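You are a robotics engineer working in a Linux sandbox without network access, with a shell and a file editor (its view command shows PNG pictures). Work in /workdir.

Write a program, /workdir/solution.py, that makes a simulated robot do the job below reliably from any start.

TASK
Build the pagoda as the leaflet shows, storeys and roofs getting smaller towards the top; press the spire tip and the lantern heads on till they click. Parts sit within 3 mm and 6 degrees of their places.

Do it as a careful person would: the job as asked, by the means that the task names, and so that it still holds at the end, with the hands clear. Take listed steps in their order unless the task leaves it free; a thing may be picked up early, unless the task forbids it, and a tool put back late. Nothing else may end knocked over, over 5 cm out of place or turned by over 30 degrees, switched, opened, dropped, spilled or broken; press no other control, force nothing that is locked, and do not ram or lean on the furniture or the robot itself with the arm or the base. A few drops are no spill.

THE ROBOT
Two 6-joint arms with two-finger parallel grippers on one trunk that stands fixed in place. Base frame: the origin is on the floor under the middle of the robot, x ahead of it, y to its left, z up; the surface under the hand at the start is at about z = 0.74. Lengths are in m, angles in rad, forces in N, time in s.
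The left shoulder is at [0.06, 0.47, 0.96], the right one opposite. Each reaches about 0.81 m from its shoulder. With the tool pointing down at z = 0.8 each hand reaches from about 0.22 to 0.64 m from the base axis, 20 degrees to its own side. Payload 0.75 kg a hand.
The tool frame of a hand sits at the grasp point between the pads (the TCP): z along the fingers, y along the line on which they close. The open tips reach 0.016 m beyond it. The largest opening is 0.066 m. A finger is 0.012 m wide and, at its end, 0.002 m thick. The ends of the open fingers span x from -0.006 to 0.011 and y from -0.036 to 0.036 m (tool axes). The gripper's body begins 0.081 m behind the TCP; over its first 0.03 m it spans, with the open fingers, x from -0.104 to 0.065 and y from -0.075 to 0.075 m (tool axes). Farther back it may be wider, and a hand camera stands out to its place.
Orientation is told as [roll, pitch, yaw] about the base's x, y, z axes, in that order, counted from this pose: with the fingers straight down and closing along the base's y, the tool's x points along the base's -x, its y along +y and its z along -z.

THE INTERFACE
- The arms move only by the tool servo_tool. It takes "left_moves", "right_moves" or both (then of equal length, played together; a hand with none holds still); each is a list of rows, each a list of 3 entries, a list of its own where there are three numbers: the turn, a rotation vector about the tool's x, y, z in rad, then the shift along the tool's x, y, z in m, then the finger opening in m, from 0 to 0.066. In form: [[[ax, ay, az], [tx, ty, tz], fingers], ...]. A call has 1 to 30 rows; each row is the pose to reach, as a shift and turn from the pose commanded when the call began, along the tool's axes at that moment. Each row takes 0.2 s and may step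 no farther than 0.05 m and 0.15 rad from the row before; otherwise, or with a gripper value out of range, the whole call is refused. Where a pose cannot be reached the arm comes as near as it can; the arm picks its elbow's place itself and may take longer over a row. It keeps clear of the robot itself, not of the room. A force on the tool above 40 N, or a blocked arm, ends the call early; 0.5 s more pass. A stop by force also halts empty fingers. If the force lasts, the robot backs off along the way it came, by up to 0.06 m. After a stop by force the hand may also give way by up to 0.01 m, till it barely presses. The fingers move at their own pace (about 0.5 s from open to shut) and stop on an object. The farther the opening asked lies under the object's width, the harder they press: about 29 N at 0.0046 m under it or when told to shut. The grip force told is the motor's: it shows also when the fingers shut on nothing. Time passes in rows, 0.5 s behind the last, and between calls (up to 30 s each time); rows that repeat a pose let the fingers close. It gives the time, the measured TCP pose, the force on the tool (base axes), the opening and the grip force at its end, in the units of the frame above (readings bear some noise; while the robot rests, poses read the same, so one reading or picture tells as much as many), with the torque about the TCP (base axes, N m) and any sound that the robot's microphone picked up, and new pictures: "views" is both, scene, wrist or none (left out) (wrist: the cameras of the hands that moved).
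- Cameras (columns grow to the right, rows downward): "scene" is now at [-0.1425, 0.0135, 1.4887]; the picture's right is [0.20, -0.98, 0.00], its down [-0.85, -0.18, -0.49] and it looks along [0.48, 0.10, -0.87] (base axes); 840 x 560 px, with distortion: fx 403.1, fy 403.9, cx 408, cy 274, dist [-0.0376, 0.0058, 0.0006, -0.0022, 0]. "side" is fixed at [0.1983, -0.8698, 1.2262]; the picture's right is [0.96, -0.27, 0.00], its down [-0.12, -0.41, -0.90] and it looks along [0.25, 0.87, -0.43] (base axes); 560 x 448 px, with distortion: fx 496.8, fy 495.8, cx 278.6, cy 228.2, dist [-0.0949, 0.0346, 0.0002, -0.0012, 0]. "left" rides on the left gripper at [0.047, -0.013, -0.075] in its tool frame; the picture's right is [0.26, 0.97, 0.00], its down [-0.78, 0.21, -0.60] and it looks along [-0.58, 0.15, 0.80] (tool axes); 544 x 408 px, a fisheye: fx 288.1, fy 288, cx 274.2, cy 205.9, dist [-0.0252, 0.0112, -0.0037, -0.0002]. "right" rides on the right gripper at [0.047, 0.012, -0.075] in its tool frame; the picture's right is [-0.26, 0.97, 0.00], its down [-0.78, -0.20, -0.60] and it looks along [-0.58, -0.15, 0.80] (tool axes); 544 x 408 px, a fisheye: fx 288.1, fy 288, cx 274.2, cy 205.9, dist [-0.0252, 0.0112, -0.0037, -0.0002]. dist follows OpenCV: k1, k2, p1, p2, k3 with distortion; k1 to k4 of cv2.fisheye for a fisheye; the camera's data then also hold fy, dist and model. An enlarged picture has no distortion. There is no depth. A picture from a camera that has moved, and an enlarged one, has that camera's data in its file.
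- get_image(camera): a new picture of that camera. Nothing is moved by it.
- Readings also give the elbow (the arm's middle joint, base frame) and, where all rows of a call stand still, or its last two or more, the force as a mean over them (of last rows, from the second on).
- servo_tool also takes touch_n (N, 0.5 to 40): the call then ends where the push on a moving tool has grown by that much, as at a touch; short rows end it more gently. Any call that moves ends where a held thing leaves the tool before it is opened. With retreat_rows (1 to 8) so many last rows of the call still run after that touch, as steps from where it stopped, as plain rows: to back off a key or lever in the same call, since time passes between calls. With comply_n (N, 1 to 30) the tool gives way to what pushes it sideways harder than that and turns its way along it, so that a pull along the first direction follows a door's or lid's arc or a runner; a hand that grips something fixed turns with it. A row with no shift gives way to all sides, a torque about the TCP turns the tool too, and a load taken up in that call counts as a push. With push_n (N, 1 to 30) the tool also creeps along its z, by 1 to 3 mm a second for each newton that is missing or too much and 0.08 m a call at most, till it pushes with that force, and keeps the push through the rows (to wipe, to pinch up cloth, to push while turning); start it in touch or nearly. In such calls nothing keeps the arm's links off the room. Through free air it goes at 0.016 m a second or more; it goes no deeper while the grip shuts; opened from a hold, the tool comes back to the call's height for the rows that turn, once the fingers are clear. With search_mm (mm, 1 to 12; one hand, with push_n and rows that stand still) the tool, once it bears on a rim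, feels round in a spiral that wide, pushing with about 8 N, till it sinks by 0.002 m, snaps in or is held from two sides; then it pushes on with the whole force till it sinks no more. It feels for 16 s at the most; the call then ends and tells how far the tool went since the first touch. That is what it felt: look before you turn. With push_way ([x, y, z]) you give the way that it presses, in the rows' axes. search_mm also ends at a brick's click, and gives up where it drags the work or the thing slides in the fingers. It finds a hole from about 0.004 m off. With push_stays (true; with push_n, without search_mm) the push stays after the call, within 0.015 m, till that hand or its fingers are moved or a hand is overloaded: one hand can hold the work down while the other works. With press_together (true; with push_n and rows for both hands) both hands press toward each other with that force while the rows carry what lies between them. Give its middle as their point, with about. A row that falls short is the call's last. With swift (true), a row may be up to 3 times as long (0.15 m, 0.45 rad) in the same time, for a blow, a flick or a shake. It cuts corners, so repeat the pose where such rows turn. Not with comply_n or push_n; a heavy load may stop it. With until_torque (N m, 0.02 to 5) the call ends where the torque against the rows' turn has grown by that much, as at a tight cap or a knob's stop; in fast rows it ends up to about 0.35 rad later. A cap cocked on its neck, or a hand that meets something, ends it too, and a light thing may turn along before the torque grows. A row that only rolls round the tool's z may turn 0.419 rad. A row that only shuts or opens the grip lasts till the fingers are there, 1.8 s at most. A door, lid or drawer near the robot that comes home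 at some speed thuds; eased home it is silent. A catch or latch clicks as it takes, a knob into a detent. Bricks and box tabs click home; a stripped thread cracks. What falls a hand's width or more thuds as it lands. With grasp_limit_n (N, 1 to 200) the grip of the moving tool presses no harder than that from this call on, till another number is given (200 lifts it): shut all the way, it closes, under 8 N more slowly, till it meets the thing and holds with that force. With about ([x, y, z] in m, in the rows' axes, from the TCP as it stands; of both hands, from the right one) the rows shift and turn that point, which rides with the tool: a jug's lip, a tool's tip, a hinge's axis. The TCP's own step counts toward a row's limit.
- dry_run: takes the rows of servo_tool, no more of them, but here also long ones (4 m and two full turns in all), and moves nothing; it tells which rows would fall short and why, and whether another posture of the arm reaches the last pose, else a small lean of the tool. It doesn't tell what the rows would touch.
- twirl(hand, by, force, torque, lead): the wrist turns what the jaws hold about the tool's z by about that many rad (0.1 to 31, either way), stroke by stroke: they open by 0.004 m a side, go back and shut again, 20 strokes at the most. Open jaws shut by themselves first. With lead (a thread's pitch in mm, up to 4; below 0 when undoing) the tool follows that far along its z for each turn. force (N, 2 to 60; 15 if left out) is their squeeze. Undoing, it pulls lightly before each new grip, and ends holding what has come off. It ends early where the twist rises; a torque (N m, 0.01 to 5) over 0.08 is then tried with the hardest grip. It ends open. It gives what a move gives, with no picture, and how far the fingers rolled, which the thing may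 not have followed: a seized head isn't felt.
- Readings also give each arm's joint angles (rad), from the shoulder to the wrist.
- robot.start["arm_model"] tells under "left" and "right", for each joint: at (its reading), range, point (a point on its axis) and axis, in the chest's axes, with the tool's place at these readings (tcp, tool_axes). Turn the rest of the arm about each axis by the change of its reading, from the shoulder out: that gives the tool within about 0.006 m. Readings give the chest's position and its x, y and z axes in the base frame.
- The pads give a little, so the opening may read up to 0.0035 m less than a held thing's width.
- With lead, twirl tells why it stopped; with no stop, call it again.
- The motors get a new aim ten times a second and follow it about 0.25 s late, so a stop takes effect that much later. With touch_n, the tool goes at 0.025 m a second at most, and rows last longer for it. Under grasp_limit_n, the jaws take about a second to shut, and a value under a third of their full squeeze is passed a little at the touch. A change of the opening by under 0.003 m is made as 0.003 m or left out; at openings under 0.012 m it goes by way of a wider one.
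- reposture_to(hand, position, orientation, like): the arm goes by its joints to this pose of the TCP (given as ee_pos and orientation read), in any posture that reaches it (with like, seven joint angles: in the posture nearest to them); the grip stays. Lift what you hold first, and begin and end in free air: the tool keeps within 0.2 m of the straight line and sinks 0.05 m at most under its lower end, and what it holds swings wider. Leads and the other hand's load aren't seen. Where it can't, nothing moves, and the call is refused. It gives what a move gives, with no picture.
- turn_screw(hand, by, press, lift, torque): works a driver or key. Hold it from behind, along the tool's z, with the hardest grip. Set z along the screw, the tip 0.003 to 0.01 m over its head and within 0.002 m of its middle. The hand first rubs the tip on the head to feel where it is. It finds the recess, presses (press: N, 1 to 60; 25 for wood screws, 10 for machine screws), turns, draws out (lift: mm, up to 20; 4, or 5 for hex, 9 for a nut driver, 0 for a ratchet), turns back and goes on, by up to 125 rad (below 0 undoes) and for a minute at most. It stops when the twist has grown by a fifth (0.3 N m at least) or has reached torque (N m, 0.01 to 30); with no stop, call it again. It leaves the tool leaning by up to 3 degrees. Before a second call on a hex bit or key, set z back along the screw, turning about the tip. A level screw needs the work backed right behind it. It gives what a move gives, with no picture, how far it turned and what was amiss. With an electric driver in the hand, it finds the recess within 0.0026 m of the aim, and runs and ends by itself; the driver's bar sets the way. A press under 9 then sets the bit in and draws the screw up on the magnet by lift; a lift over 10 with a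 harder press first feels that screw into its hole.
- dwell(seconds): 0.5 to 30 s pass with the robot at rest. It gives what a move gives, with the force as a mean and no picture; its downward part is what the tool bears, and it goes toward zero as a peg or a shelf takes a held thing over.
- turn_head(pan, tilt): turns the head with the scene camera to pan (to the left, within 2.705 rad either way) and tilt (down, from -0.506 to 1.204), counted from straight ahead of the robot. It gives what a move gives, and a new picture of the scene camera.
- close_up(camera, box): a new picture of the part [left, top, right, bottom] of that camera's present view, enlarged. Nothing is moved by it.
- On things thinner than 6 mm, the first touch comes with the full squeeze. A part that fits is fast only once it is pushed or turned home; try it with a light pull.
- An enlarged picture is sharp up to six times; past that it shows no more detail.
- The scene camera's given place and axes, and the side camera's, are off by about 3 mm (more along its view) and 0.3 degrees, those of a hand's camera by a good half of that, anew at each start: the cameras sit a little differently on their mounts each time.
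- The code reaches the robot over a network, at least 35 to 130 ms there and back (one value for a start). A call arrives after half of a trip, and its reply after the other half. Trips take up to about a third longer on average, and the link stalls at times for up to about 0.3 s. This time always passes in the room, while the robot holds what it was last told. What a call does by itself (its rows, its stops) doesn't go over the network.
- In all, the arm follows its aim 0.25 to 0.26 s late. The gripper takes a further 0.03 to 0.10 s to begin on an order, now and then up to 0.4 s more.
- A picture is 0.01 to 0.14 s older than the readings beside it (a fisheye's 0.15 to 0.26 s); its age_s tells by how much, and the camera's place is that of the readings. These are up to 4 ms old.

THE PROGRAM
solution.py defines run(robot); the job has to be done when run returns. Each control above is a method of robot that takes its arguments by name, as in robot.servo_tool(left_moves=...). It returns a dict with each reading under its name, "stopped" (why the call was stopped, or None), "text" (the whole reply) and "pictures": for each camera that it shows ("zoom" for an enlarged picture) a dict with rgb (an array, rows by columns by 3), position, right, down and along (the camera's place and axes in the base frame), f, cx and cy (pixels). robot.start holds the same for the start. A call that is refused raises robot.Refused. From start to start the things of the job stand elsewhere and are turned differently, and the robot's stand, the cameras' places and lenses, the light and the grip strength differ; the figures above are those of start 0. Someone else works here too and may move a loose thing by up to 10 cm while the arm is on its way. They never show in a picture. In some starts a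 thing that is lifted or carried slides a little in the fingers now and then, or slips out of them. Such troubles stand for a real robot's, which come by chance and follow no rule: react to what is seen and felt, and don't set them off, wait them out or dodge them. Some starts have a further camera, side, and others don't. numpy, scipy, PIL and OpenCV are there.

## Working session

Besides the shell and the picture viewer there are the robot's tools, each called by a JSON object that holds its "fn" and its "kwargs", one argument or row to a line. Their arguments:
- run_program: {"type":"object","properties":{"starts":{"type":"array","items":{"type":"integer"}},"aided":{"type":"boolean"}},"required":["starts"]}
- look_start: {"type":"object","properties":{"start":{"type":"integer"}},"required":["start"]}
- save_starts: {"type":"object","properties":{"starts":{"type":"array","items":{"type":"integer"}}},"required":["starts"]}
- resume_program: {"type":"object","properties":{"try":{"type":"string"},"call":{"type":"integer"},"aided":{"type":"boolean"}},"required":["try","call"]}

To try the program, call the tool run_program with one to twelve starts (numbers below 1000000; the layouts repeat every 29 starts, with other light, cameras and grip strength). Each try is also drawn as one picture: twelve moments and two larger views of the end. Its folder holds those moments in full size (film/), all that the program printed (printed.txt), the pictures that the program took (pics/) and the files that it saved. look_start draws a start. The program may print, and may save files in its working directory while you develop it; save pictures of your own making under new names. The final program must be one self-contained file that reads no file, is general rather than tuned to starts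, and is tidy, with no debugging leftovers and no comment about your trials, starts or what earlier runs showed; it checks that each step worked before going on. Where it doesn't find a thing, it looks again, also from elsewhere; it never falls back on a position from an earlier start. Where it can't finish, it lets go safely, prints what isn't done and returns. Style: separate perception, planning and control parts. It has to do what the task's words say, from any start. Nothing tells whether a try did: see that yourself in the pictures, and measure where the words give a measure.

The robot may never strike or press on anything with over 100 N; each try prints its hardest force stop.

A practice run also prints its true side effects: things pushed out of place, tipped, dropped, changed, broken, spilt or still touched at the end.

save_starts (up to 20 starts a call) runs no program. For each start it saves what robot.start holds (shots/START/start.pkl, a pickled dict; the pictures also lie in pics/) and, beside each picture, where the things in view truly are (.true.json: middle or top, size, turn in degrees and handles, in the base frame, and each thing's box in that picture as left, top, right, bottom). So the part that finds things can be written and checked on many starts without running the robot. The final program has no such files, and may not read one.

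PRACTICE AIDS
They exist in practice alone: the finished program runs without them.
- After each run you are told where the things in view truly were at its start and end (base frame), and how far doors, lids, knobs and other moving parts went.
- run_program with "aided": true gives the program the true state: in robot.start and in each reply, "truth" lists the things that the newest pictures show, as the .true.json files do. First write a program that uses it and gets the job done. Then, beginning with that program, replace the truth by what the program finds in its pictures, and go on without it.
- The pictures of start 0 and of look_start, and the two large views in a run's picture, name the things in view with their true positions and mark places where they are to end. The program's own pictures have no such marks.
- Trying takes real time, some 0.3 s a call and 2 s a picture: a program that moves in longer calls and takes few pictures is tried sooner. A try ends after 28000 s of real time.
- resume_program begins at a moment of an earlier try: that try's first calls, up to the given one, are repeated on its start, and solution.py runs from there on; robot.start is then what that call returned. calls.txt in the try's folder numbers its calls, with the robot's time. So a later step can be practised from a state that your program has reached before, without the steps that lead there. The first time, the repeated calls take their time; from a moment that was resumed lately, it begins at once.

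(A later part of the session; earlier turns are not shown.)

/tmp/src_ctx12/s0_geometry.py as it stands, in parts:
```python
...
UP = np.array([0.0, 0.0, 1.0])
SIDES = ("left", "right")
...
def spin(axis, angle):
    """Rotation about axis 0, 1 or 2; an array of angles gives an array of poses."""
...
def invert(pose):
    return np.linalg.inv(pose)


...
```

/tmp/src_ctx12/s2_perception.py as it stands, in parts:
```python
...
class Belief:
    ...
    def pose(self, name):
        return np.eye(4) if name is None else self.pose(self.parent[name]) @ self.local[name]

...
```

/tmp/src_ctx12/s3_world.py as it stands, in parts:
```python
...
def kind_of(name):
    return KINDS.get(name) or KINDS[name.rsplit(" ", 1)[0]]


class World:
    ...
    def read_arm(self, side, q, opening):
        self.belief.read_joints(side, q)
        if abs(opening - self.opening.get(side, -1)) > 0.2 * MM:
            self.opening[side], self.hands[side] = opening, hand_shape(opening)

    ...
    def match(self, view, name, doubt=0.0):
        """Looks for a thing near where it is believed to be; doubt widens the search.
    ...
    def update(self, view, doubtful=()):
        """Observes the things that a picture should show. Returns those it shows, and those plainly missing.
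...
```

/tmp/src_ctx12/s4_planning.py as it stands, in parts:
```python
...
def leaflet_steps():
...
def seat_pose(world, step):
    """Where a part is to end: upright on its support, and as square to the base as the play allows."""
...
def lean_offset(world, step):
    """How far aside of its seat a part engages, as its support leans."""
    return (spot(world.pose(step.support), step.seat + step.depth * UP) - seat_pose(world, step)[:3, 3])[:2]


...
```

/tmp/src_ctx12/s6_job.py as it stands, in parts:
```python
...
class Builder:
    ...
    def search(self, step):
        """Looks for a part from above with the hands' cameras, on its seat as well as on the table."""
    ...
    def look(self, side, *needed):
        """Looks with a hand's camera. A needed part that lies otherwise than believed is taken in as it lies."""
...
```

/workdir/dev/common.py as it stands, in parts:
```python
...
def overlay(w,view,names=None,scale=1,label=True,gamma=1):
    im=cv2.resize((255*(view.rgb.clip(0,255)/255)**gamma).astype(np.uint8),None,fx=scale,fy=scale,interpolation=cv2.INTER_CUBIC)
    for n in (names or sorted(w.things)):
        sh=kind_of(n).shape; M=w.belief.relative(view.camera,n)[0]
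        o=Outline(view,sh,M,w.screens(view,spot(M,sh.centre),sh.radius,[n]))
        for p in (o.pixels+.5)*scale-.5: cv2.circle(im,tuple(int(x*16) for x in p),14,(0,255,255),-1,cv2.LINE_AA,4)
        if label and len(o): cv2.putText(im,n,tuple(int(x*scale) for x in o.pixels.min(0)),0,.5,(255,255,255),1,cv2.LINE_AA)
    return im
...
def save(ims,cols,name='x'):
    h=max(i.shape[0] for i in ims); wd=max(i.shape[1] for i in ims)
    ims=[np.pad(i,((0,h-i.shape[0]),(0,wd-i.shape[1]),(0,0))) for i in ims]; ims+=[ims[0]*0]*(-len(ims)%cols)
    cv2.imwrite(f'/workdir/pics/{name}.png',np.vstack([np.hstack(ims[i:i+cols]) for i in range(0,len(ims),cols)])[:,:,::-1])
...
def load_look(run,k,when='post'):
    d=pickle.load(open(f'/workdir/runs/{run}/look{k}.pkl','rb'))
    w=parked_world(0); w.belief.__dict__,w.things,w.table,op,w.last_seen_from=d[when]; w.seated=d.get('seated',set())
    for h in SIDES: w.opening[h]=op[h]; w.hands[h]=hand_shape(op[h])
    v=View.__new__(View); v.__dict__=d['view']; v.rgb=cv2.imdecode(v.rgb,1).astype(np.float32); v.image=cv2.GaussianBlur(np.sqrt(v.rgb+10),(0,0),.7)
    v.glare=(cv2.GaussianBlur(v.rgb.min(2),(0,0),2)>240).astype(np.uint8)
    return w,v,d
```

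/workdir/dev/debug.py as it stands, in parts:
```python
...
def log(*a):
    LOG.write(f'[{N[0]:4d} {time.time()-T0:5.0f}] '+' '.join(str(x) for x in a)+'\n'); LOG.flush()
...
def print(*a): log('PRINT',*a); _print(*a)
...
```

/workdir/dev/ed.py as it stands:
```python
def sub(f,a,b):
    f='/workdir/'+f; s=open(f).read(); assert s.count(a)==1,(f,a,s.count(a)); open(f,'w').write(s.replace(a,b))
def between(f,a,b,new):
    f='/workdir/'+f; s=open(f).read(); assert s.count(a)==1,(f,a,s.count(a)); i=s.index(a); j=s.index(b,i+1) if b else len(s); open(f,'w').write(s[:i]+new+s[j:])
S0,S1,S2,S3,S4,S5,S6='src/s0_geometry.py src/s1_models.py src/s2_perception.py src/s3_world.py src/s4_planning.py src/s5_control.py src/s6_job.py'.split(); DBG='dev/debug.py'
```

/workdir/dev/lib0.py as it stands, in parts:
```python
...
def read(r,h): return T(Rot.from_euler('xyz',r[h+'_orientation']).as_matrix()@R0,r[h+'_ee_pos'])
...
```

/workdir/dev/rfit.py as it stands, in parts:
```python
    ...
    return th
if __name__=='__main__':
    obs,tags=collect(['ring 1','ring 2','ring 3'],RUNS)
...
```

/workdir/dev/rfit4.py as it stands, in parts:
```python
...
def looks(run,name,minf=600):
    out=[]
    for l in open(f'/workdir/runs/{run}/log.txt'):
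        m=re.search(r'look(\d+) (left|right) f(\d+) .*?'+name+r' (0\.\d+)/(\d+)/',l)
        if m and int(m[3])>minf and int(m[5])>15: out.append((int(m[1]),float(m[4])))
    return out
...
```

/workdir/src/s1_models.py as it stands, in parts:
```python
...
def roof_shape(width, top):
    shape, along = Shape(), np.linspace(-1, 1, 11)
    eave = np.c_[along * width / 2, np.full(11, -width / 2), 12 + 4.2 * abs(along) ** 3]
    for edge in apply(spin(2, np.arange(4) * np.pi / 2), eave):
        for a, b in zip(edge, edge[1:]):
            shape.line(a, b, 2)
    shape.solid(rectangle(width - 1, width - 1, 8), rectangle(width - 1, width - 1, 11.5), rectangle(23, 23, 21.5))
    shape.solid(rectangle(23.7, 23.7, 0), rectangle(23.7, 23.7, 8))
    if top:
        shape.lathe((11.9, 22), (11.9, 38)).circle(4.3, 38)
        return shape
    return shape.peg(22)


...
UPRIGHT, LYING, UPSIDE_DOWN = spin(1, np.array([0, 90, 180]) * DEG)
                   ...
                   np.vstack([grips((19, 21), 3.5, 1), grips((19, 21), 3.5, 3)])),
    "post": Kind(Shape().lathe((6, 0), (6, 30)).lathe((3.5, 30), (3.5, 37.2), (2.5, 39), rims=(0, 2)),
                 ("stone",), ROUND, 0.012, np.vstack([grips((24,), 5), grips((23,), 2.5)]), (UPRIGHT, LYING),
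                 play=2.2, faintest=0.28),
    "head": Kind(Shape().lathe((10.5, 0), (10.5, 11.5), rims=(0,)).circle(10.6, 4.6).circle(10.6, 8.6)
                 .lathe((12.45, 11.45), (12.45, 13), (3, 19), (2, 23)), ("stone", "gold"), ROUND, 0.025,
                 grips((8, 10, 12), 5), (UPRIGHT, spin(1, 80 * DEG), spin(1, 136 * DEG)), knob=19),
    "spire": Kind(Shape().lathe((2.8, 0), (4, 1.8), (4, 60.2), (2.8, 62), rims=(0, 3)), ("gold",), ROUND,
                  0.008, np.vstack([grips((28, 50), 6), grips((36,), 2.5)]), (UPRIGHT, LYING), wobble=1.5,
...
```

View /workdir/pics/y.png

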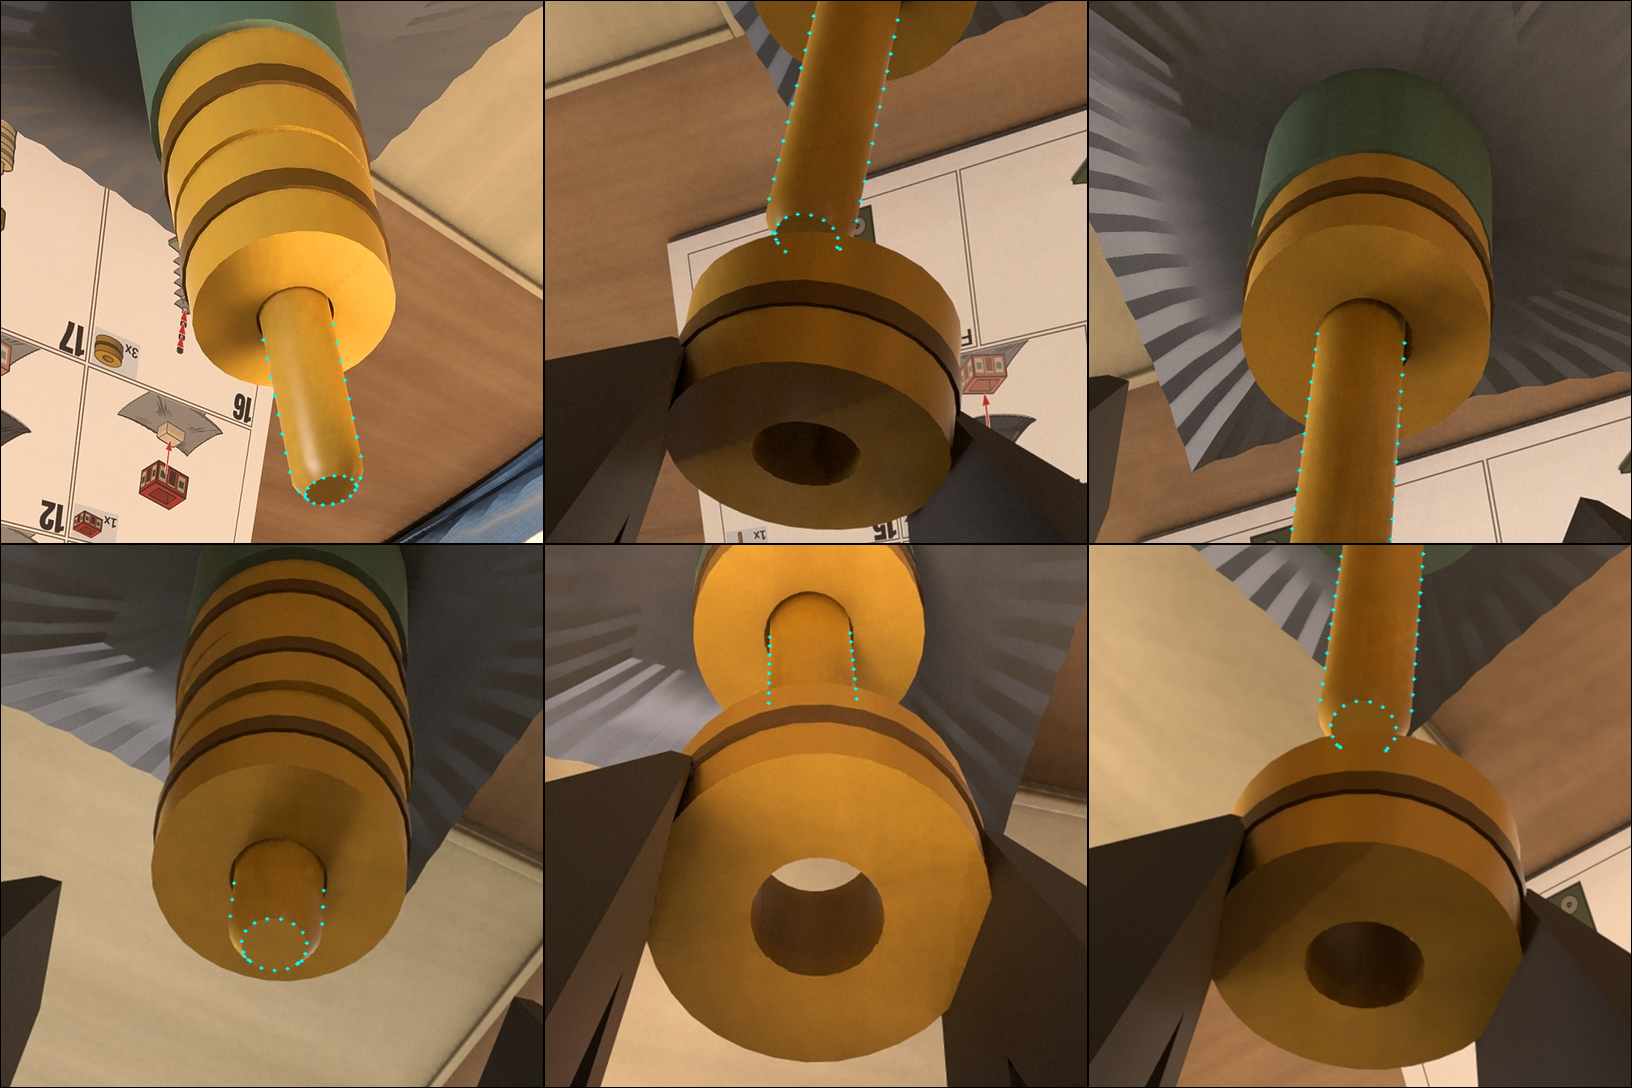

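```bash
cd /workdir; cat > /tmp/e1.py <<'EOF'
exec(open('/workdir/dev/ed.py').read())
sub(S1,'(4, 1.8), (4, 60.2)','(4, 2), (4, 60)')
sub(S1,'(3.5, 37.2)','(3.5, 37.5)')
sub(S1,'(11.9, 22), (11.9, 38)','(12, 22), (12, 38)')
EOF
python /tmp/e1.py; grep -n -A16 "MOUNT tip" runs/034_start48/log.txt | cut -c1-330 | head -60;  grep -n -A14 "MOUNT tip" runs/031_start15/log.txt | cut -c1-330 | head -60; grep -n "look18[5-8]" runs/034_start48/log.txt | cut -c1-300
```

```text
390:[ 997  3192] MOUNT tip right [ 468.   94. 1025.] lean60 o29 q[0.86 0.67 1.02 0.62 0.51 2.42]
391-[1001  3223]   look177 right f288 2.9s x4: ring 3 0.72/60/2.3/s0, roof 5 0.70/57/1.6/s8, tip 0.71/51/2.4/s1, ring 2 0.75/53/3.0/s5, ring 1 0.79/50/0.2/s0, head 2 0.64/114/1.8/s2, roof tray 0.80/167/1.4/s1, base 0.62/44/0.2/s1, roof 3 NO, parts tray 0.71/32/1.3/s3, roof 2 NO, leaflet 0.99/22/1.8/s6  
392-[1002  3237]   look178 right f1520 1.1s x4: ring 3 0.72/72/1.0/s4, ring 1 0.56/49/0.3/s1, ring 2 0.50/44/0.9/s5, roof 5 0.59/37/0.3/s3, tip 0.67/24/0.3/s2, spire NO  
393-[1004  3255]   look179 right f288 2.0s x4: ring 3 0.69/63/0.3/s1, roof 5 0.75/53/0.2/s1, tip 0.72/51/0.5/s0, ring 1 0.82/50/0.1/s0, ring 2 0.65/41/0.4/s1, head 2 0.64/114/0.4/s0, roof 4 0.41/12/0.1/s0, roof tray 0.81/177/0.4/s1, roof 3 NO, base 0.55/35/0.1/s0, roof 2 NO, parts tray 0.70/33/0.2/s0, leaflet 0.99/22/0.5/s1  
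394-[1005  3266]   look180 right f1503 0.9s x4: ring 3 0.68/64/0.6/s5, tip 0.55/54/2.5/s6, ring 2 NO, ring 1 0.45/15/0.3/s1  
395-[1011  3296]   approach up [5.5 -2.1 -3.7] [1.3 0.3 2.2] [4.4 -0.8 -4.4] [0.6 -0.5 1.4] [0.1 -0.0 -0.4] n 6 tilt [0.3 -0.2 0.1]
396-[1018  3331]   lower [0.1 0.2 -15.6]1 [-0.6 0.9 -13.3]2 [-0.6 0.7 -12.6]1 [-0.1 -0.7 -11.6]4 [1.1 -1.4 -11.5]5 [0.5 -1.1 -11.3]5 [-0.1 -1.3 -11.0]7 tilt [-0.9 0.3 0.2]
397-[1020  3341]   look181 right f288 1.9s x4: ring 3 0.68/61/0.2/s1, roof 5 0.75/54/0.3/s2, ring 1 0.72/50/0.1/s0, tip 0.66/50/0.5/s0, ring 2 0.67/37/0.1/s0, head 2 0.66/114/0.3/s1, roof 4 NO, roof tray 0.80/172/0.3/s1, roof 3 NO, base 0.58/35/0.1/s0, roof 2 NO, parts tray 0.73/31/0.2/s1, leaflet 0.99/22/0.4/s1  
398-[1021  3351]   look182 right f1503 0.7s x3: ring 3 0.56/57/0.9/s5, tip 0.56/53/1.9/s4, ring 2 0.60/16/0.4/s1  
399-[1026  3379]   lower [0.4 0.9 -12.3]3 [-0.9 -0.1 -11.7]4 [-1.1 -1.0 -11.7]5 [-0.7 -2.0 -11.5]7 tilt [-1.0 0.5 0.2]
400-[1028  3390]   look183 right f288 1.9s x4: ring 3 0.52/68/0.5/s3, ring 1 0.67/50/0.5/s2, roof 5 0.73/54/0.1/s0, tip 0.66/50/0.6/s0, ring 2 0.65/43/0.1/s0, head 2 0.68/114/0.2/s1, roof 4 0.48/12/0.0/s0, roof tray 0.83/172/0.0/s0, roof 3 NO, base 0.55/35/0.1/s0, roof 2 NO, parts tray 0.74/29/0.1/s0, roof 1 0.63/12/0.0/s0, leaf
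401-[1029  3399]   look184 right f1503 0.4s x2: ring 3 NO, tip 0.58/53/1.6/s3  
402-[1040  3462]   lower [1.1 0.9 -12.3]3 [0.3 0.7 -11.9]4 [0.1 0.3 -11.7]4 [-0.4 -0.2 -12.2]4 [-1.0 -0.7 -12.0]4 [-0.3 -1.0 -11.8]6 [0.9 -1.5 -10.8]7 [0.9 -0.3 -8.1]9 [2.3 0.8 -4.3]10 [2.1 0.7 -4.1]13 tilt [0.9 0.6 -0.6]
403-[1041  3467]   press y58 x1 [0.88 0.66 1.00 0.51 0.56 2.40] [-0.8 0.0 -0.7]7
404-[1045  3485]   look185 right f288 2.6s x4: roof 5 0.75/90/0.9/s10, ring 3 0.61/87/0.5/s4, ring 1 0.72/79/0.7/s1, tip 0.57/64/7.7/s9, ring 2 0.70/81/0.2/s0, roof 4 0.45/34/0.2/s1, head 2 0.68/112/0.4/s1, roof 3 0.46/34/0.3/s1, base 0.58/91/0.3/s2, roof 2 NO, roof 1 0.55/35/0.1/s0, roof tray 0.83/175/0.2/s0, head 1 0.85/45/0.8
405-[1046  3490]   look186 right f1432 1.7s x4: ring 3 NO, ring 2 0.59/80/0.4/s1, ring 1 0.65/73/0.2/s1, tip 0.53/56/1.0/s3, roof 5 0.82/37/0.5/s5, roof tray 0.49/15/0.1/s0 MISSING {'ring 3'}
406-[1046  3490]   seat tip [1.7 2.2 -4.2] tilt 16.0 truth err None
380:[ 944  2471] MOUNT tip left [ 477.  334. 1029.] lean45 o29 q[ 0.01  0.19  1.62 -0.81  1.36 -1.44]
381-[ 947  2501]   look167 left f288 3.3s x3: ring 3 0.88/91/3.1/s14, ring 1 0.63/76/2.6/s11, ring 2 0.91/54/2.0/s2, roof 5 0.64/66/0.3/s1, tip 0.71/49/0.2/s0, parts tray 0.57/453/1.1/s2, spire NO, roof 4 0.81/16/0.4/s0, roof 3 0.81/18/0.4/s1, roof 2 0.76/17/0.4/s1, roof tray 0.74/33/0.4/s0, base 0.93/26/0.1/s0, roof 1 0.83/16/0
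382-[ 948  2519]   look168 left f1516 0.4s x1: ring 3 0.86/91/0.5/s4, ring 1 0.72/76/1.4/s5, ring 2 0.68/77/1.4/s3, roof 5 0.58/51/0.4/s2, tip 0.83/24/1.4/s3, spire 0.87/18/0.8/s0  
383-[ 950  2538]   look169 left f288 3.2s x4: roof 5 0.56/53/0.2/s1, tip 0.67/49/0.4/s1, ring 3 0.62/47/0.4/s1, ring 2 0.61/43/0.3/s1, ring 1 0.66/44/1.2/s4, parts tray 0.58/469/0.5/s2, roof 4 0.63/14/0.1/s0, head 1 0.93/36/0.4/s0, roof 3 NO, base 0.88/26/1.3/s0, roof tray 0.69/30/0.1/s0, roof 2 0.61/13/0.6/s0, roof 1 0.77/13/0.
384-[ 951  2554]   look170 left f1491 0.5s x1: tip 0.68/49/1.0/s1, ring 3 0.78/49/1.5/s1, ring 2 0.79/45/0.3/s0, ring 1 0.75/44/0.5/s1, parts tray 0.88/30/0.3/s1, roof 5 0.47/29/0.3/s3  
385-[ 955  2571]   approach up [1.4 -1.3 -3.8] [0.4 0.4 -0.4] n 4 tilt [-0.1 -0.1 0.0]
386-[ 959  2591]   lower [-0.7 -0.1 -15.6]3 [-0.5 0.6 -12.4]4 [-0.5 0.8 -12.1]6 [0.1 1.8 -11.7]9 tilt [0.2 0.2 0.2]
387-[ 972  2674]   press w16.6 [0.7 -1.8 6.5]9 [0.4 -1.6 5.6]10 [0.1 -1.2 5.3]10 [-1.5 1.9 1.4]10 [-1.4 1.9 1.2]8 [-0.3 1.4 1.1]8 [0.6 1.5 1.2]9 [0.2 -0.1 1.3]9 [-0.3 -0.2 1.1]10 [-0.9 -0.2 0.5]14 [0.6 -0.1 0.2]16 [0.8 -0.0 0.1]15 [-0.5 -0.5 0.6]8
388-[ 976  2693]   look171 left f288 2.9s x4: roof 5 0.70/106/0.7/s3, ring 3 0.68/84/0.6/s4, ring 1 0.82/79/0.2/s1, ring 2 0.68/79/0.7/s1, tip 0.64/65/7.3/s5, parts tray 0.58/431/0.2/s0, head 1 0.67/114/1.1/s3, roof 4 0.41/21/0.1/s0, roof 3 NO, roof tray 0.63/66/0.5/s1, base 0.56/50/0.4/s1, roof 2 NO, roof 1 0.58/17/0.0/s0, leaf
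389-[ 977  2702]   look172 left f1422 2.7s x4: ring 3 0.54/87/0.9/s8, roof 5 0.76/78/0.7/s5, ring 1 0.68/78/0.2/s1, ring 2 0.62/77/1.0/s2, tip 0.62/50/0.7/s4, parts tray 0.75/40/0.1/s0, head 2 0.52/10/0.6/s1  
390-[ 977  2703]   seat tip [-3.2 -1.1 4.1] tilt 12.2 truth err None
391-[ 977  2703] PRESS tip
392-[ 979  2720]   look173 left f288 3.8s x4: roof 5 0.68/122/1.5/s10, ring 2 0.73/77/0.9/s2, ring 3 0.74/77/0.6/s3, ring 1 0.83/80/1.9/s3, tip 0.54/64/4.9/s4, roof 4 0.50/42/0.6/s3, parts tray 0.64/206/1.5/s2, roof tray 0.77/173/1.7/s4, roof 3 NO, base 0.78/71/0.3/s1, roof 2 NO, stairs 0.58/28/0.3/s0, roof 1 0.69/24/0.2/s0, lea
393-[ 980  2727]   look174 left f1337 1.9s x4: roof 5 0.80/90/0.7/s15, ring 3 0.72/86/1.6/s6, ring 2 0.69/78/1.0/s4, ring 1 0.69/77/1.4/s2, tip 0.54/65/6.8/s4  
394-[ 986  2737]   approach up [0.0 0.5 -2.6] [0.7 -0.2 -0.7] [-0.1 0.3 0.3] n 5 tilt [-0.1 -0.1 -0.1]
404:[1045  3485]   look185 right f288 2.6s x4: roof 5 0.75/90/0.9/s10, ring 3 0.61/87/0.5/s4, ring 1 0.72/79/0.7/s1, tip 0.57/64/7.7/s9, ring 2 0.70/81/0.2/s0, roof 4 0.45/34/0.2/s1, head 2 0.68/112/0.4/s1, roof 3 0.46/34/0.3/s1, base 0.58/91/0.3/s2, roof 2 NO, roof 1 0.55/35/0.1/s0, roof tray 0.83/
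405:[1046  3490]   look186 right f1432 1.7s x4: ring 3 NO, ring 2 0.59/80/0.4/s1, ring 1 0.65/73/0.2/s1, tip 0.53/56/1.0/s3, roof 5 0.82/37/0.5/s5, roof tray 0.49/15/0.1/s0 MISSING {'ring 3'}
409:[1057  3512]   look187 scene f1563 0.8s x1: parts tray 0.90/530/0.5/s3, roof tray 0.92/264/0.5/s3, base 0.84/205/0.3/s1, roof 5 0.84/128/1.3/s28, head 2 0.74/125/1.4/s5, head 1 0.78/124/1.3/s4, ring 3 0.49/91/2.5/s3, stairs 0.83/91/0.6/s0, ring 1 0.66/86/5.0/s11, ring 2 0.51/83/1.8/s5, tip NO, r
410:[1057  3513]   look188 scene f1563 0.7s x1: parts tray 0.90/530/0.5/s3, roof tray 0.92/264/0.5/s2, base 0.84/204/0.2/s0, roof 5 0.85/129/0.3/s3, head 2 0.75/125/1.4/s2, head 1 0.78/124/1.5/s2, ring 3 0.55/109/1.8/s5, stairs 0.83/91/0.7/s0, ring 1 0.67/86/4.3/s4, ring 2 0.57/83/3.8/s5, roof 4 0.8
```

```bash
cd /workdir/dev; cat > rp.py <<'EOF'
from common import *
ST={s.part:s for s in leaflet_steps()}
def mis(w,name):
    p=invert(seat_pose(w,ST[name]))@w.pose(name); S=seat_pose(w,ST[name])[:3,:3]; return (S@p[:3,3]*1e3).round(1),round(np.degrees(np.arccos(min(1,p[2,2]))),1)
def replay(run,ks,name,verbose=True):
    w=None
    for k in ks:
        w0,v,d=load_look(run,k,'pre'); w1=load_look(run,k)[0]
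        if w is None: w=w0
        else:
            for h in SIDES: w.read_arm(h,w0.belief.readings[h],w0.opening[h])
            if w0.belief.parent[name]!=w.belief.parent[name]: w=w0
        seen,_=w.update(v,*d['args'][0],**d['args'][1])
        m=w.match(v,name)[0]
        if verbose: print(k,'old',*mis(w1,name),'new',*mis(w,name),'lean',(lean_offset(w,ST[name])*1e3).round(1),'sup %.2f'%(m.support if m else 0),sorted(seen&{name,ST[name].support,ST[name].below}))
        yield w,v
if __name__=='__main__':
    name=sys.argv[2].replace('_',' ')
    ims=[overlay(w,v,label=False) for w,v in replay(sys.argv[1],range(int(sys.argv[3]),int(sys.argv[4])+1),name) if v.focal[0]>400]
    save(ims,3)
EOF
python rp.py 031_start15 tip 167 174; python rp.py 034_start48 tip 177 186; grep -n -A12 "MOUNT head 2" ../runs/034_start47/log.txt | cut -c1-250 | head -14
```

```text
167 old [ 19.  -16.3  29.9] 3.1 new [ 19.3 -15.9  29.8] 1.1 lean [ 0. -0.] sup 0.50 ['ring 3', 'tip']
168 old [ 19.  -16.1  30.8] 2.7 new [ 19.3 -16.   30.4] 1.2 lean [1.1 0.4] sup 0.87 ['ring 3', 'spire', 'tip']
169 old [ 0.2  0.  20.3] 0.4 new [-0.9  1.3 19.5] 2.3 lean [1.1 0.3] sup 0.47 ['ring 3', 'tip']
170 old [-1.1  0.3 20.8] 0.2 new [-0.9  1.3 19.7] 2.6 lean [1.1 0.3] sup 0.71 ['ring 3', 'tip']
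171 old [-1.2  3.2  3.9] 11.3 new [-0.7  3.1  3.5] 10.9 lean [0.8 0.2] sup 0.47 ['ring 3', 'tip']
172 old [-1.3  3.1  4.1] 12.2 new [-1.   3.2  3.4] 10.4 lean [0.7 0.2] sup 0.50 ['ring 3', 'tip']
173 old [-3.7  1.4  4.8] 2.4 new [-3.7  1.2  4.4] 3.2 lean [0.8 0.2] sup 0.43 ['ring 3', 'tip']
174 old [-8.4 -0.6  7.5] 3.1 new [-9.7 -0.9  3.9] 2.4 lean [0.7 0.1] sup 0.41 ['ring 3', 'tip']
177 old [ 0.4 -0.3 21.6] 2.8 new [ 0.2 -1.9 23.2] 1.0 lean [-0.  0.] sup 0.57 ['ring 3', 'tip']
178 old [ 0.1 -0.4 21.5] 2.0 new [ 0.2 -1.9 23. ] 0.9 lean [-0.  0.] sup 0.74 ['ring 3', 'tip']
179 old [-0.5 -1.3 12.7] 1.1 new [-0.4 -2.7 14.6] 3.2 lean [-0.  0.] sup 0.63 ['ring 3', 'tip']
180 old [-0.6 -1.7 13.7] 1.1 new [-0.4 -2.7 14.7] 3.0 lean [-0.  0.] sup 0.78 ['ring 3', 'tip']
181 old [-0.8  1.7  8.9] 0.8 new [-0.8  0.7 10. ] 1.2 lean [-0.  0.] sup 0.62 ['ring 3', 'tip']
182 old [-0.9  1.4  9.3] 0.6 new [-0.8  0.6 10. ] 1.1 lean [-0.  0.] sup 0.80 ['ring 3', 'tip']
183 old [ 0.3  2.1 10. ] 0.7 new [ 0.3  1.3 10.8] 1.2 lean [-0.  0.] sup 0.64 ['ring 3', 'tip']
184 old [ 0.3  1.9 10.3] 0.7 new [ 0.2  1.3 10.8] 1.1 lean [-0.  0.] sup 0.79 ['tip']
185 old [ 1.7 -1.6 -4.8] 14.6 new [ 0.7 -3.2  5. ] 11.7 lean [ 0. -0.] sup 0.52 ['ring 3', 'tip']
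186 old [ 2.  -1.9 -4.2] 16.1 new [ 0.6 -3.2  4.7] 11.7 lean [0. 0.] sup 0.34 []
256:[ 272  1418] MOUNT head 2 right [345.  44. 798.] lean15 o36 q[ 1.14  0.93  0.98 -0.25  1.1  -2.02]
257-[ 273  1427] REPLY None ['stops so far: 1, the hardest at 41 N']
258-[ 274  1429]   look47 right f288 0.8s x1: base 0.77/150/1.1/s1, head 1 0.72/135/0.7/s1, parts tray 0.88/110/1.4/s2, stairs 0.80/88/0.4/s2, ring 2 0.76/93/0.8/s1, head 2 0.83/82/0.3/s1, ring 3 0.87/74/0.3/s0, post 2 0.72/76/0.6/s1, post 1 NO, roof
259-[ 275  1432]   look48 right f1282 0.3s x1: post 2 0.86/77/0.8/s2, base 0.78/29/0.5/s3, head 2 0.88/22/0.5/s2  
260-[ 276  1437] REPLY None ['stops so far: 1, the hardest at 41 N']
261-[ 277  1439]   look49 right f288 0.5s x1: head 1 0.69/131/0.4/s2, base 0.71/131/0.3/s1, ring 3 0.83/113/0.4/s0, stairs 0.81/88/0.2/s1, head 2 0.76/83/0.1/s0, ring 2 0.82/67/0.6/s1, parts tray 0.90/20/0.1/s0, post 2 NO, post 1 NO, roof tray 0.86/2
262-[ 278  1442]   look50 right f1482 0.5s x2: head 2 0.65/83/0.4/s1, post 2 NO  
263-[ 279  1445] REPLY None ['stops so far: 1, the hardest at 41 N']
264-[ 280  1447] REPLY None ['stops so far: 1, the hardest at 41 N']
265-[ 281  1448] REPLY None ['stops so far: 1, the hardest at 41 N']
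266-[ 282  1451] REPLY None ['stops so far: 1, the hardest at 41 N']
267-[ 283  1453] REPLY None ['stops so far: 1, the hardest at 41 N']
268-[ 284  1454] REPLY None ['stops so far: 1, the hardest at 41 N']
```

View /workdir/pics/x.png

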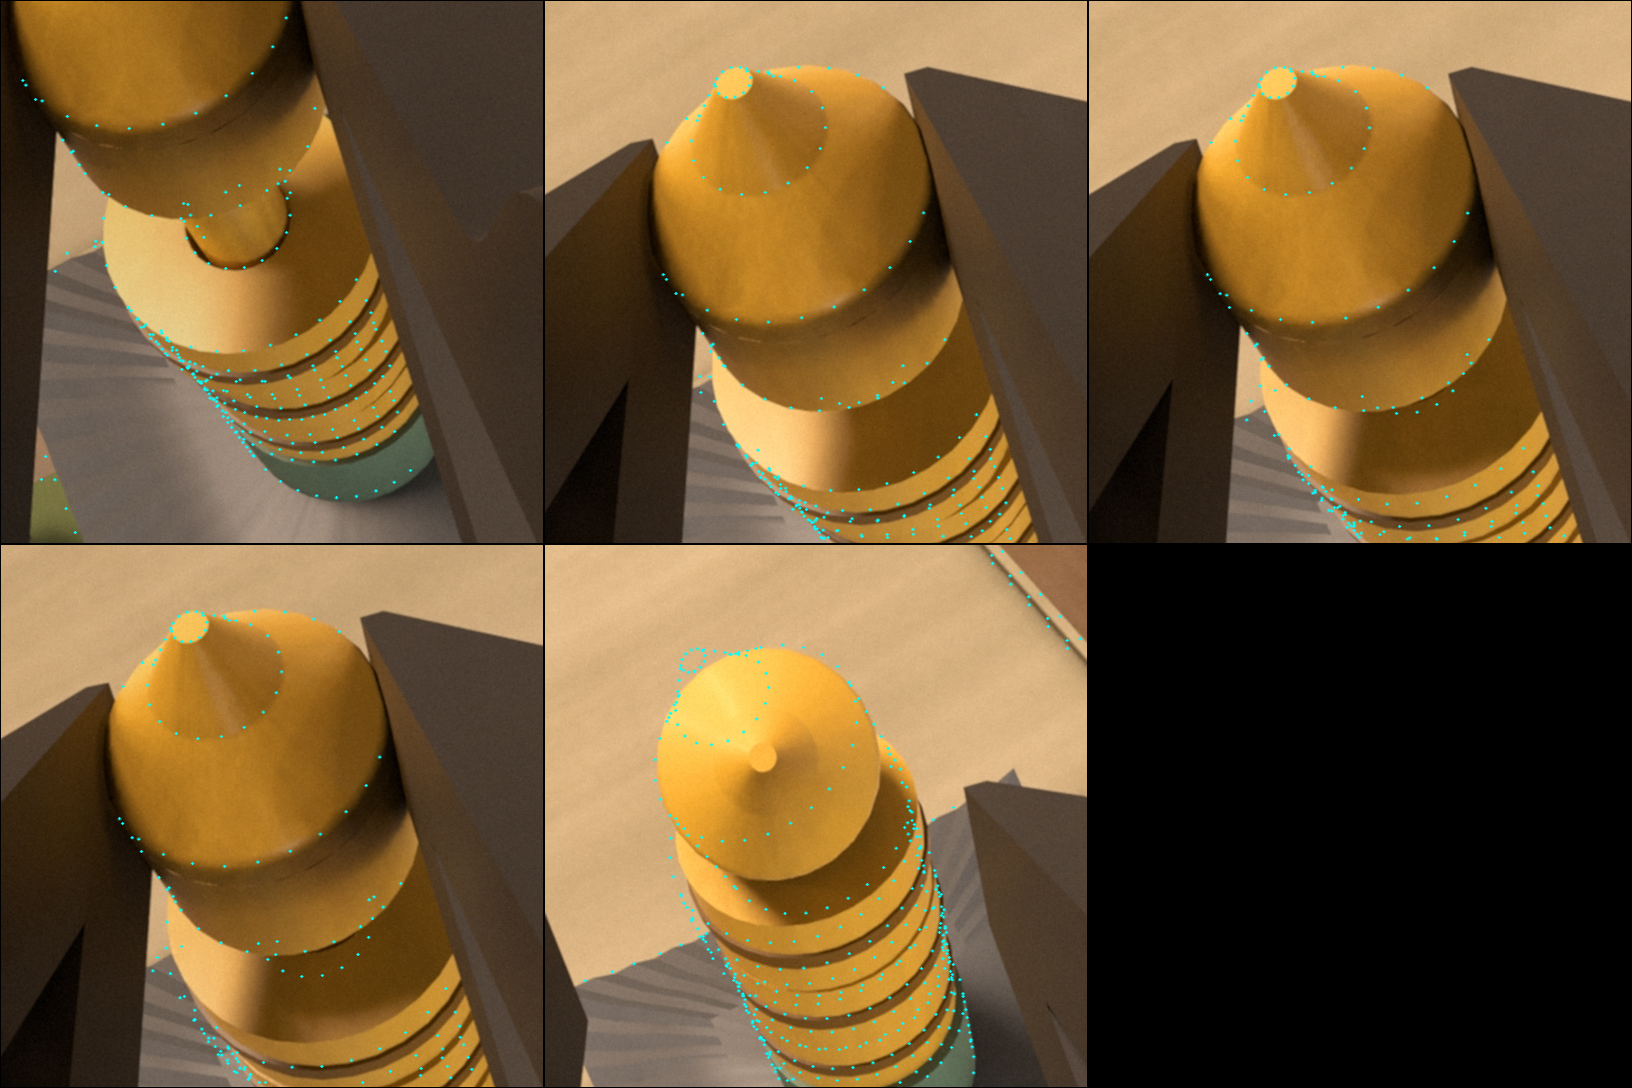

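```bash
cd /workdir; cat > /tmp/e1.py <<'EOF'
exec(open('/workdir/dev/ed.py').read())
sub(S1,'''(UPRIGHT, LYING),
                 reversible=True),
    "tip"''','''(UPRIGHT, LYING),
                 play=1.0, reversible=True),
    "tip"''')
EOF
python /tmp/e1.py; cd dev; cat > rp2.py <<'EOF'
from rp import *
import re
def seat_again(w,step):
    seat,q=seat_pose(w,step),2*np.pi/kind_of(step.part).folds; t=invert(seat)@w.pose(step.part)
    w.seat(step.part,step.support,seat@spin(2,round(np.arctan2(t[1,0],t[0,0])/q)*q))
def mounts(pat,runs):
    for run in runs:
        L=[l for l in open(f'/workdir/runs/{run}/log.txt') if 'REPLY' not in l or 'heard' in l]
        for i,l in enumerate(L):
            m=re.search(r'MOUNT ('+pat+r') (\w+) .* lean(\d+)',l)
            if m:
                ks=[];j=i+1
                while j<len(L) and 'look' in L[j][:22]: ks.append(int(re.search(r'look(\d+)',L[j])[1])); j+=1
                rest=[]
                while j<len(L) and not re.search(r'\] [A-Z]{4}',L[j].replace('REPLY','')): rest.append(L[j]); j+=1
                if len(ks)==4: yield run,m[1],m[3],ks,rest
if __name__=='__main__':
  ALL=sorted(os.path.basename(os.path.dirname(p)) for p in glob.glob('/workdir/runs/03[0-9]*/log.txt'))
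  for run,name,lean,ks,rest in mounts(sys.argv[1],ALL):
    step=ST[name]; w=None
    for k in ks:
        w0,v,d=load_look(run,k,'pre'); w1=load_look(run,k)[0]
        if w is None:
            w=w0
            for o in ST.values():
                if o.part in w.seated and step.support in (o.part,o.support): seat_again(w,o)
        for h in SIDES: w.read_arm(h,w0.belief.readings[h],w0.opening[h])
        seen,_=w.update(v,*d['args'][0],**d['args'][1])
    e=mis(w,name)[0]-mis(w1,name)[0]; e[:2]-=(lean_offset(w,step)-lean_offset(w1,step))*1e3
    m=w.match(v,step.below)[0]; T=w.pose(v.camera+' hand'); y=T[:3,1]; x=np.cross(y,UP)
    print(run,name,'lean',lean,'aim err along/across',np.round([e@x,e@y,e[2]],1),'xy',e[:2].round(1),'below %.2f'%(m.support if m else 0))
    for l in rest:
        if ' lower' in l or ' press' in l: print('     ',l[13:].strip()[:230])
        if ' seat ' in l: print('     ',l[13:].strip()[:40])
EOF
python rp2.py tip
```

```text
030_start10 tip lean 60 aim err along/across [-0.7  7.   1.7] xy [ 7.  -1.2] below 0.69
      lower [-0.3 0.2 -16.3]2 [-0.3 0.3 -14.2]2 [0.8 0.1 -12.0]2 [0.1 0.4 -11.1]3 [-0.8 -0.3 -10.9]4 [-1.0 -0.6 -10.8]5 [-1.3 -1.2 -10.6]5 [-2.2 0.5 -10.8]2 [-2.0 -0.2 -10.6]6 [-0.9 -0.3 -10.4]8 tilt [-1.0 -0.1 0.4]
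      press w16.8 [0.4 0.4 5.1]14 [0.7 -0.2 4.9]10 [-1.3 -0.2 4.5]14 [-1.7 -0.3 4.5]13 [-0.5 -0.1 4.7]9 [0.2 0.2 4.8]4
      seat tip [2.8 -14.6 11.5] tilt 9.6 truth
030_start10 tip lean 1 aim err along/across [0.1 0.1 0. ] xy [0.1 0.1] below 0.76
      lower [-0.2 0.1 -15.4]3 [0.2 0.6 -15.0]4 [1.3 -0.6 -14.7]3 [-1.2 -0.8 -14.3]8 tilt [0.4 0.6 -0.2]
      lower [-1.7 0.8 -14.6]9 [-1.4 -0.0 -12.7]8 [0.8 -1.2 -10.7]6 [0.9 -0.5 -9.3]8 [0.6 0.3 -7.4]9 [0.3 0.6 -7.0]12 tilt [-0.2 -0.4 -0.2]
      press w16.5 [-0.6 1.4 -6.6]9 [-1.1 1.9 -6.6]4
      seat tip [-7.5 -2.7 -8.0] tilt 7.0 truth
030_start11 tip lean 59 aim err along/across [ 0.4 -0.1  1.5] xy [ 0.  -0.4] below 0.80
      lower [0.1 0.2 -14.2]1 [1.2 -0.5 -12.1]3 [1.1 -0.7 -10.0]3 [0.1 -0.9 -9.6]4 [0.1 -0.9 -8.9]5 [0.1 -1.3 -8.6]5 [0.1 -1.9 -7.8]6 [0.7 -0.9 -6.2]9 [1.1 0.4 -3.9]9 [-0.2 0.7 -1.7]13 tilt [0.4 0.9 -0.2]
      press w16.5 [0.0 -0.7 -3.0]6*
      seat tip [-0.7 -0.6 -1.3] tilt 0.2 truth
030_start13 tip lean 45 aim err along/across [-0.3 -0.1 -0.6] xy [-0.1  0.3] below 0.71
      lower [-0.1 0.1 -17.0]3 [-0.4 0.6 -14.4]2 [-1.2 0.4 -11.6]5 [-1.6 -1.2 -9.7]6 [-0.4 -0.9 -8.8]8 tilt [-0.5 -0.0 -0.0]
      press w16.3 [-0.9 -1.6 2.7]7 [1.2 -1.7 2.8]10 [0.2 -0.9 2.4]7 [-0.3 -0.1 2.5]12 [-0.5 -0.7 2.0]12 [0.1 -1.2 -1.9]16* [-0.0 -1.2 -1.9]13* [-0.4 -0.7 -2.0]14* [0.7 0.5 -2.3]20* [-0.0 -0.3 -2.6]18* [-0.1 0.0 -2.2]9* [0.5 0.3 -2.0]9* 
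      seat tip [-0.8 -1.5 0.9] tilt 3.4 truth 
030_start6 tip lean 60 aim err along/across [ 0.1 -0.1  0.1] xy [-0.1 -0.1] below 0.72
      lower [0.5 0.3 -13.7]3 [-0.1 -0.4 -11.1]4 [-0.6 -0.8 -10.5]5 [0.2 -0.0 -10.4]0 [1.0 -0.6 -10.1]4 [0.8 -0.7 -9.3]4 [0.5 -1.0 -9.2]5 [-1.0 -1.2 -8.8]6 [-0.0 -0.7 -7.5]8 [1.3 -0.3 -6.7]9 tilt [-0.2 0.3 -0.5]
      press w16.6 [0.1 0.1 1.4]12 [-0.3 0.1 1.2]15 [-0.4 0.1 1.2]14 [-0.4 0.1 1.2]15 [0.6 0.5 1.4]8 [-0.5 0.7 1.3]5
      seat tip [-0.5 0.5 2.6] tilt 0.8 truth e
030_start7 tip lean 75 aim err along/across [0.5 0.1 0.7] xy [ 0.1 -0.6] below 0.78
      lower [0.9 -0.1 -15.1]3 [1.5 -0.1 -11.8]2 [1.2 -0.5 -10.2]2 [1.0 -0.6 -9.5]5 [0.5 -0.4 -9.1]4 [0.4 -0.6 -8.7]5 [0.4 -0.6 -8.7]4 [0.4 -0.6 -8.6]4 [0.5 -0.7 -8.7]5 [0.3 -0.8 -8.6]6 tilt [-0.7 0.1 0.0]
      press w16.7 [-0.5 0.3 1.9]8 [-0.2 0.4 0.8]10 [0.1 -0.2 -2.7]13* [0.4 -0.2 -3.1]17* [-0.1 -0.1 -2.6]9* [0.2 0.0 -2.4]7*
      seat tip [-0.3 -0.1 -0.4] tilt 1.6 truth
031_start0 tip lean 45 aim err along/across [-0.3 -0.2 -0.9] xy [-0.3  0.2] below 0.85
      lower [-0.2 -0.5 -14.6]0 [-0.1 0.0 -12.4]2 [0.1 -1.6 -11.0]6 [0.7 -0.9 -9.6]7 [0.5 -0.7 -9.2]9 tilt [-0.2 -0.1 0.0]
      press w16.7 [-0.1 -0.3 3.0]10 [0.7 -0.8 2.8]15 [1.1 -1.2 2.8]14 [1.0 -1.2 2.7]13 [0.5 -1.1 3.0]8
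      seat tip [-0.3 -0.7 5.0] tilt 0.7 truth 
031_start1 tip lean 60 aim err along/across [-0.2 -0.1 -0.6] xy [-0.1  0.2] below 0.79
      lower [0.7 -0.7 -16.9]2 [1.2 -0.8 -13.5]3 [0.2 -0.0 -11.0]3 [-0.5 -0.8 -10.5]3 [-0.6 -1.1 -9.9]4 [-0.6 -0.9 -9.5]5 [-1.9 -1.5 -8.2]6 [-1.3 -0.6 -7.0]9 [0.8 0.1 -5.8]9 [0.1 0.9 -4.8]12 tilt [0.1 0.3 -0.5]
      press w16.5 [0.5 -1.2 -0.2]7
      seat tip [-0.7 -0.3 2.8] tilt 2.7 truth 
031_start15 tip lean 45 aim err along/across [ 0.9 -0.1 -1.1] xy [-0.   0.9] below 0.76
      lower [-0.7 -0.1 -15.6]3 [-0.5 0.6 -12.4]4 [-0.5 0.8 -12.1]6 [0.1 1.8 -11.7]9 tilt [0.2 0.2 0.2]
      press w16.6 [0.7 -1.8 6.5]9 [0.4 -1.6 5.6]10 [0.1 -1.2 5.3]10 [-1.5 1.9 1.4]10 [-1.4 1.9 1.2]8 [-0.3 1.4 1.1]8 [0.6 1.5 1.2]9 [0.2 -0.1 1.3]9 [-0.3 -0.2 1.1]10 [-0.9 -0.2 0.5]14 [0.6 -0.1 0.2]16 [0.8 -0.0 0.1]15 [-0.5 -0.5 0.6]8
      seat tip [-3.2 -1.1 4.1] tilt 12.2 truth
031_start3 tip lean 60 aim err along/across [0.2 0.  0.1] xy [-0.  -0.2] below 0.67
      lower [0.4 0.4 -12.5]2 [-0.0 0.1 -11.2]4 [-1.5 -0.3 -9.7]6 [-0.9 -0.4 -8.8]8 tilt [-0.3 0.0 0.2]
      press w16.6 [-1.1 -0.6 3.8]6 [-0.3 -0.0 3.7]6 [0.2 -0.1 3.4]10 [-0.7 -0.6 2.6]10 [-1.5 -0.7 2.1]12 [-1.0 -0.6 1.4]14 [-0.6 -0.2 0.6]12 [0.5 -0.3 0.1]16 [0.4 -0.6 -2.6]14 [-0.5 0.2 -2.5]8 [1.1 0.1 -2.3]7
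      seat tip [0.5 0.1 2.7] tilt 0.6 truth er
031_start4 tip lean 45 aim err along/across [-0.  -0.  -0.7] xy [ 0. -0.] below 0.83
      lower [-0.0 -0.1 -15.9]2 [0.2 0.3 -12.5]3 [-0.7 -0.2 -11.0]4 [-0.1 1.1 -10.4]4 [-0.3 1.5 -10.3]6 [0.0 1.8 -9.1]9 [0.4 0.8 -8.1]10 tilt [-0.1 0.5 0.4]
      press w16.6 [0.1 1.1 1.7]13 [-0.2 0.7 1.7]13 [0.2 0.1 1.5]14 [-0.7 -0.5 1.9]7
      seat tip [-0.1 0.1 4.5] tilt 2.4 truth e
031_start8 tip lean 0 aim err along/across [ 0.2  0.  -1.5] xy [0.2 0. ] below 0.83
      lower [-0.0 -0.3 -12.7]3 [0.1 0.2 -11.5]3 [0.3 0.2 -10.3]6 [0.8 0.1 -9.7]7 tilt [0.2 -0.0 0.3]
      press w16.8 [-0.5 0.7 3.5]10 [-0.2 0.6 2.9]12 [-0.2 0.9 -0.5]11* [1.1 0.6 -0.9]15* [0.5 0.6 -1.1]14* [-0.1 1.1 -0.9]14* [-0.7 1.1 -2.1]15* [-1.2 0.4 -2.0]12* [0.2 -0.6 -1.7]10* [0.1 -0.6 -1.5]7*
      seat tip [0.3 0.1 -0.2] tilt 3.3 truth e
034_start46 tip lean 45 aim err along/across [ 0.3 -0.1 -0.3] xy [0.1 0.3] below 0.74
      lower [-0.2 0.5 -15.7]4 [-0.6 0.1 -12.7]2 [-0.7 0.3 -11.0]4 [-0.6 0.8 -9.5]5 [-0.2 0.9 -9.0]5 [0.3 1.0 -9.0]6 [1.2 0.3 -7.9]7 [0.7 -1.3 -5.4]10 [0.4 -1.8 -3.4]11 [0.5 -1.2 -3.1]14 tilt [-0.2 -0.1 0.0]
      press y46 x1 [-0.19 0.03 1.85 -0.82 1.27 -1.45] [0.1 1.5 -2.1]14* [0.4 0.8 -2.1]14* [0.7 0.4 -2.3]17* [0.4 0.2 -2.4]16* [0.4 0.2 -2.4]15* [0.2 -0.4 -1.9]10* [0.1 -0.6 -1.7]6*
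      seat tip [0.6 -0.1 0.4] tilt 0.9 truth e
034_start47 tip lean 60 aim err along/across [-0.2  0.1 -0.3] xy [0.2 0.2] below 0.79
      lower [0.6 -0.6 -13.7]1 [-0.2 -0.1 -12.7]1 [0.7 -1.0 -12.5]3 [0.4 -0.6 -12.1]4 [0.1 -1.0 -12.1]5 [0.0 -1.3 -12.0]5 [-0.1 -1.1 -11.6]6 [-0.5 -1.0 -10.4]7 [0.4 -1.1 -10.0]12 tilt [-0.4 0.4 -0.1]
      press y60 x1 [0.85 0.68 0.98 0.82 0.70 2.11] [0.1 -0.1 4.2]11 [-0.3 -0.5 3.4]13 [-0.3 -0.6 3.4]12 [-1.3 -0.3 2.9]15 [-1.0 -0.5 2.3]16 [0.1 -0.6 2.5]8 [1.2 0.8 2.8]6
      seat tip [-0.7 -0.0 4.0] tilt 2.0 truth 
034_start48 tip lean 60 aim err along/across [0.7 1.6 0.8] xy [ 1.2 -1.3] below 0.77
      lower [0.1 0.2 -15.6]1 [-0.6 0.9 -13.3]2 [-0.6 0.7 -12.6]1 [-0.1 -0.7 -11.6]4 [1.1 -1.4 -11.5]5 [0.5 -1.1 -11.3]5 [-0.1 -1.3 -11.0]7 tilt [-0.9 0.3 0.2]
      lower [0.4 0.9 -12.3]3 [-0.9 -0.1 -11.7]4 [-1.1 -1.0 -11.7]5 [-0.7 -2.0 -11.5]7 tilt [-1.0 0.5 0.2]
      lower [1.1 0.9 -12.3]3 [0.3 0.7 -11.9]4 [0.1 0.3 -11.7]4 [-0.4 -0.2 -12.2]4 [-1.0 -0.7 -12.0]4 [-0.3 -1.0 -11.8]6 [0.9 -1.5 -10.8]7 [0.9 -0.3 -8.1]9 [2.3 0.8 -4.3]10 [2.1 0.7 -4.1]13 tilt [0.9 0.6 -0.6]
      press y58 x1 [0.88 0.66 1.00 0.51 0.56 2.40] [-0.8 0.0 -0.7]7
      seat tip [1.7 2.2 -4.2] tilt 16.0 truth 
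```

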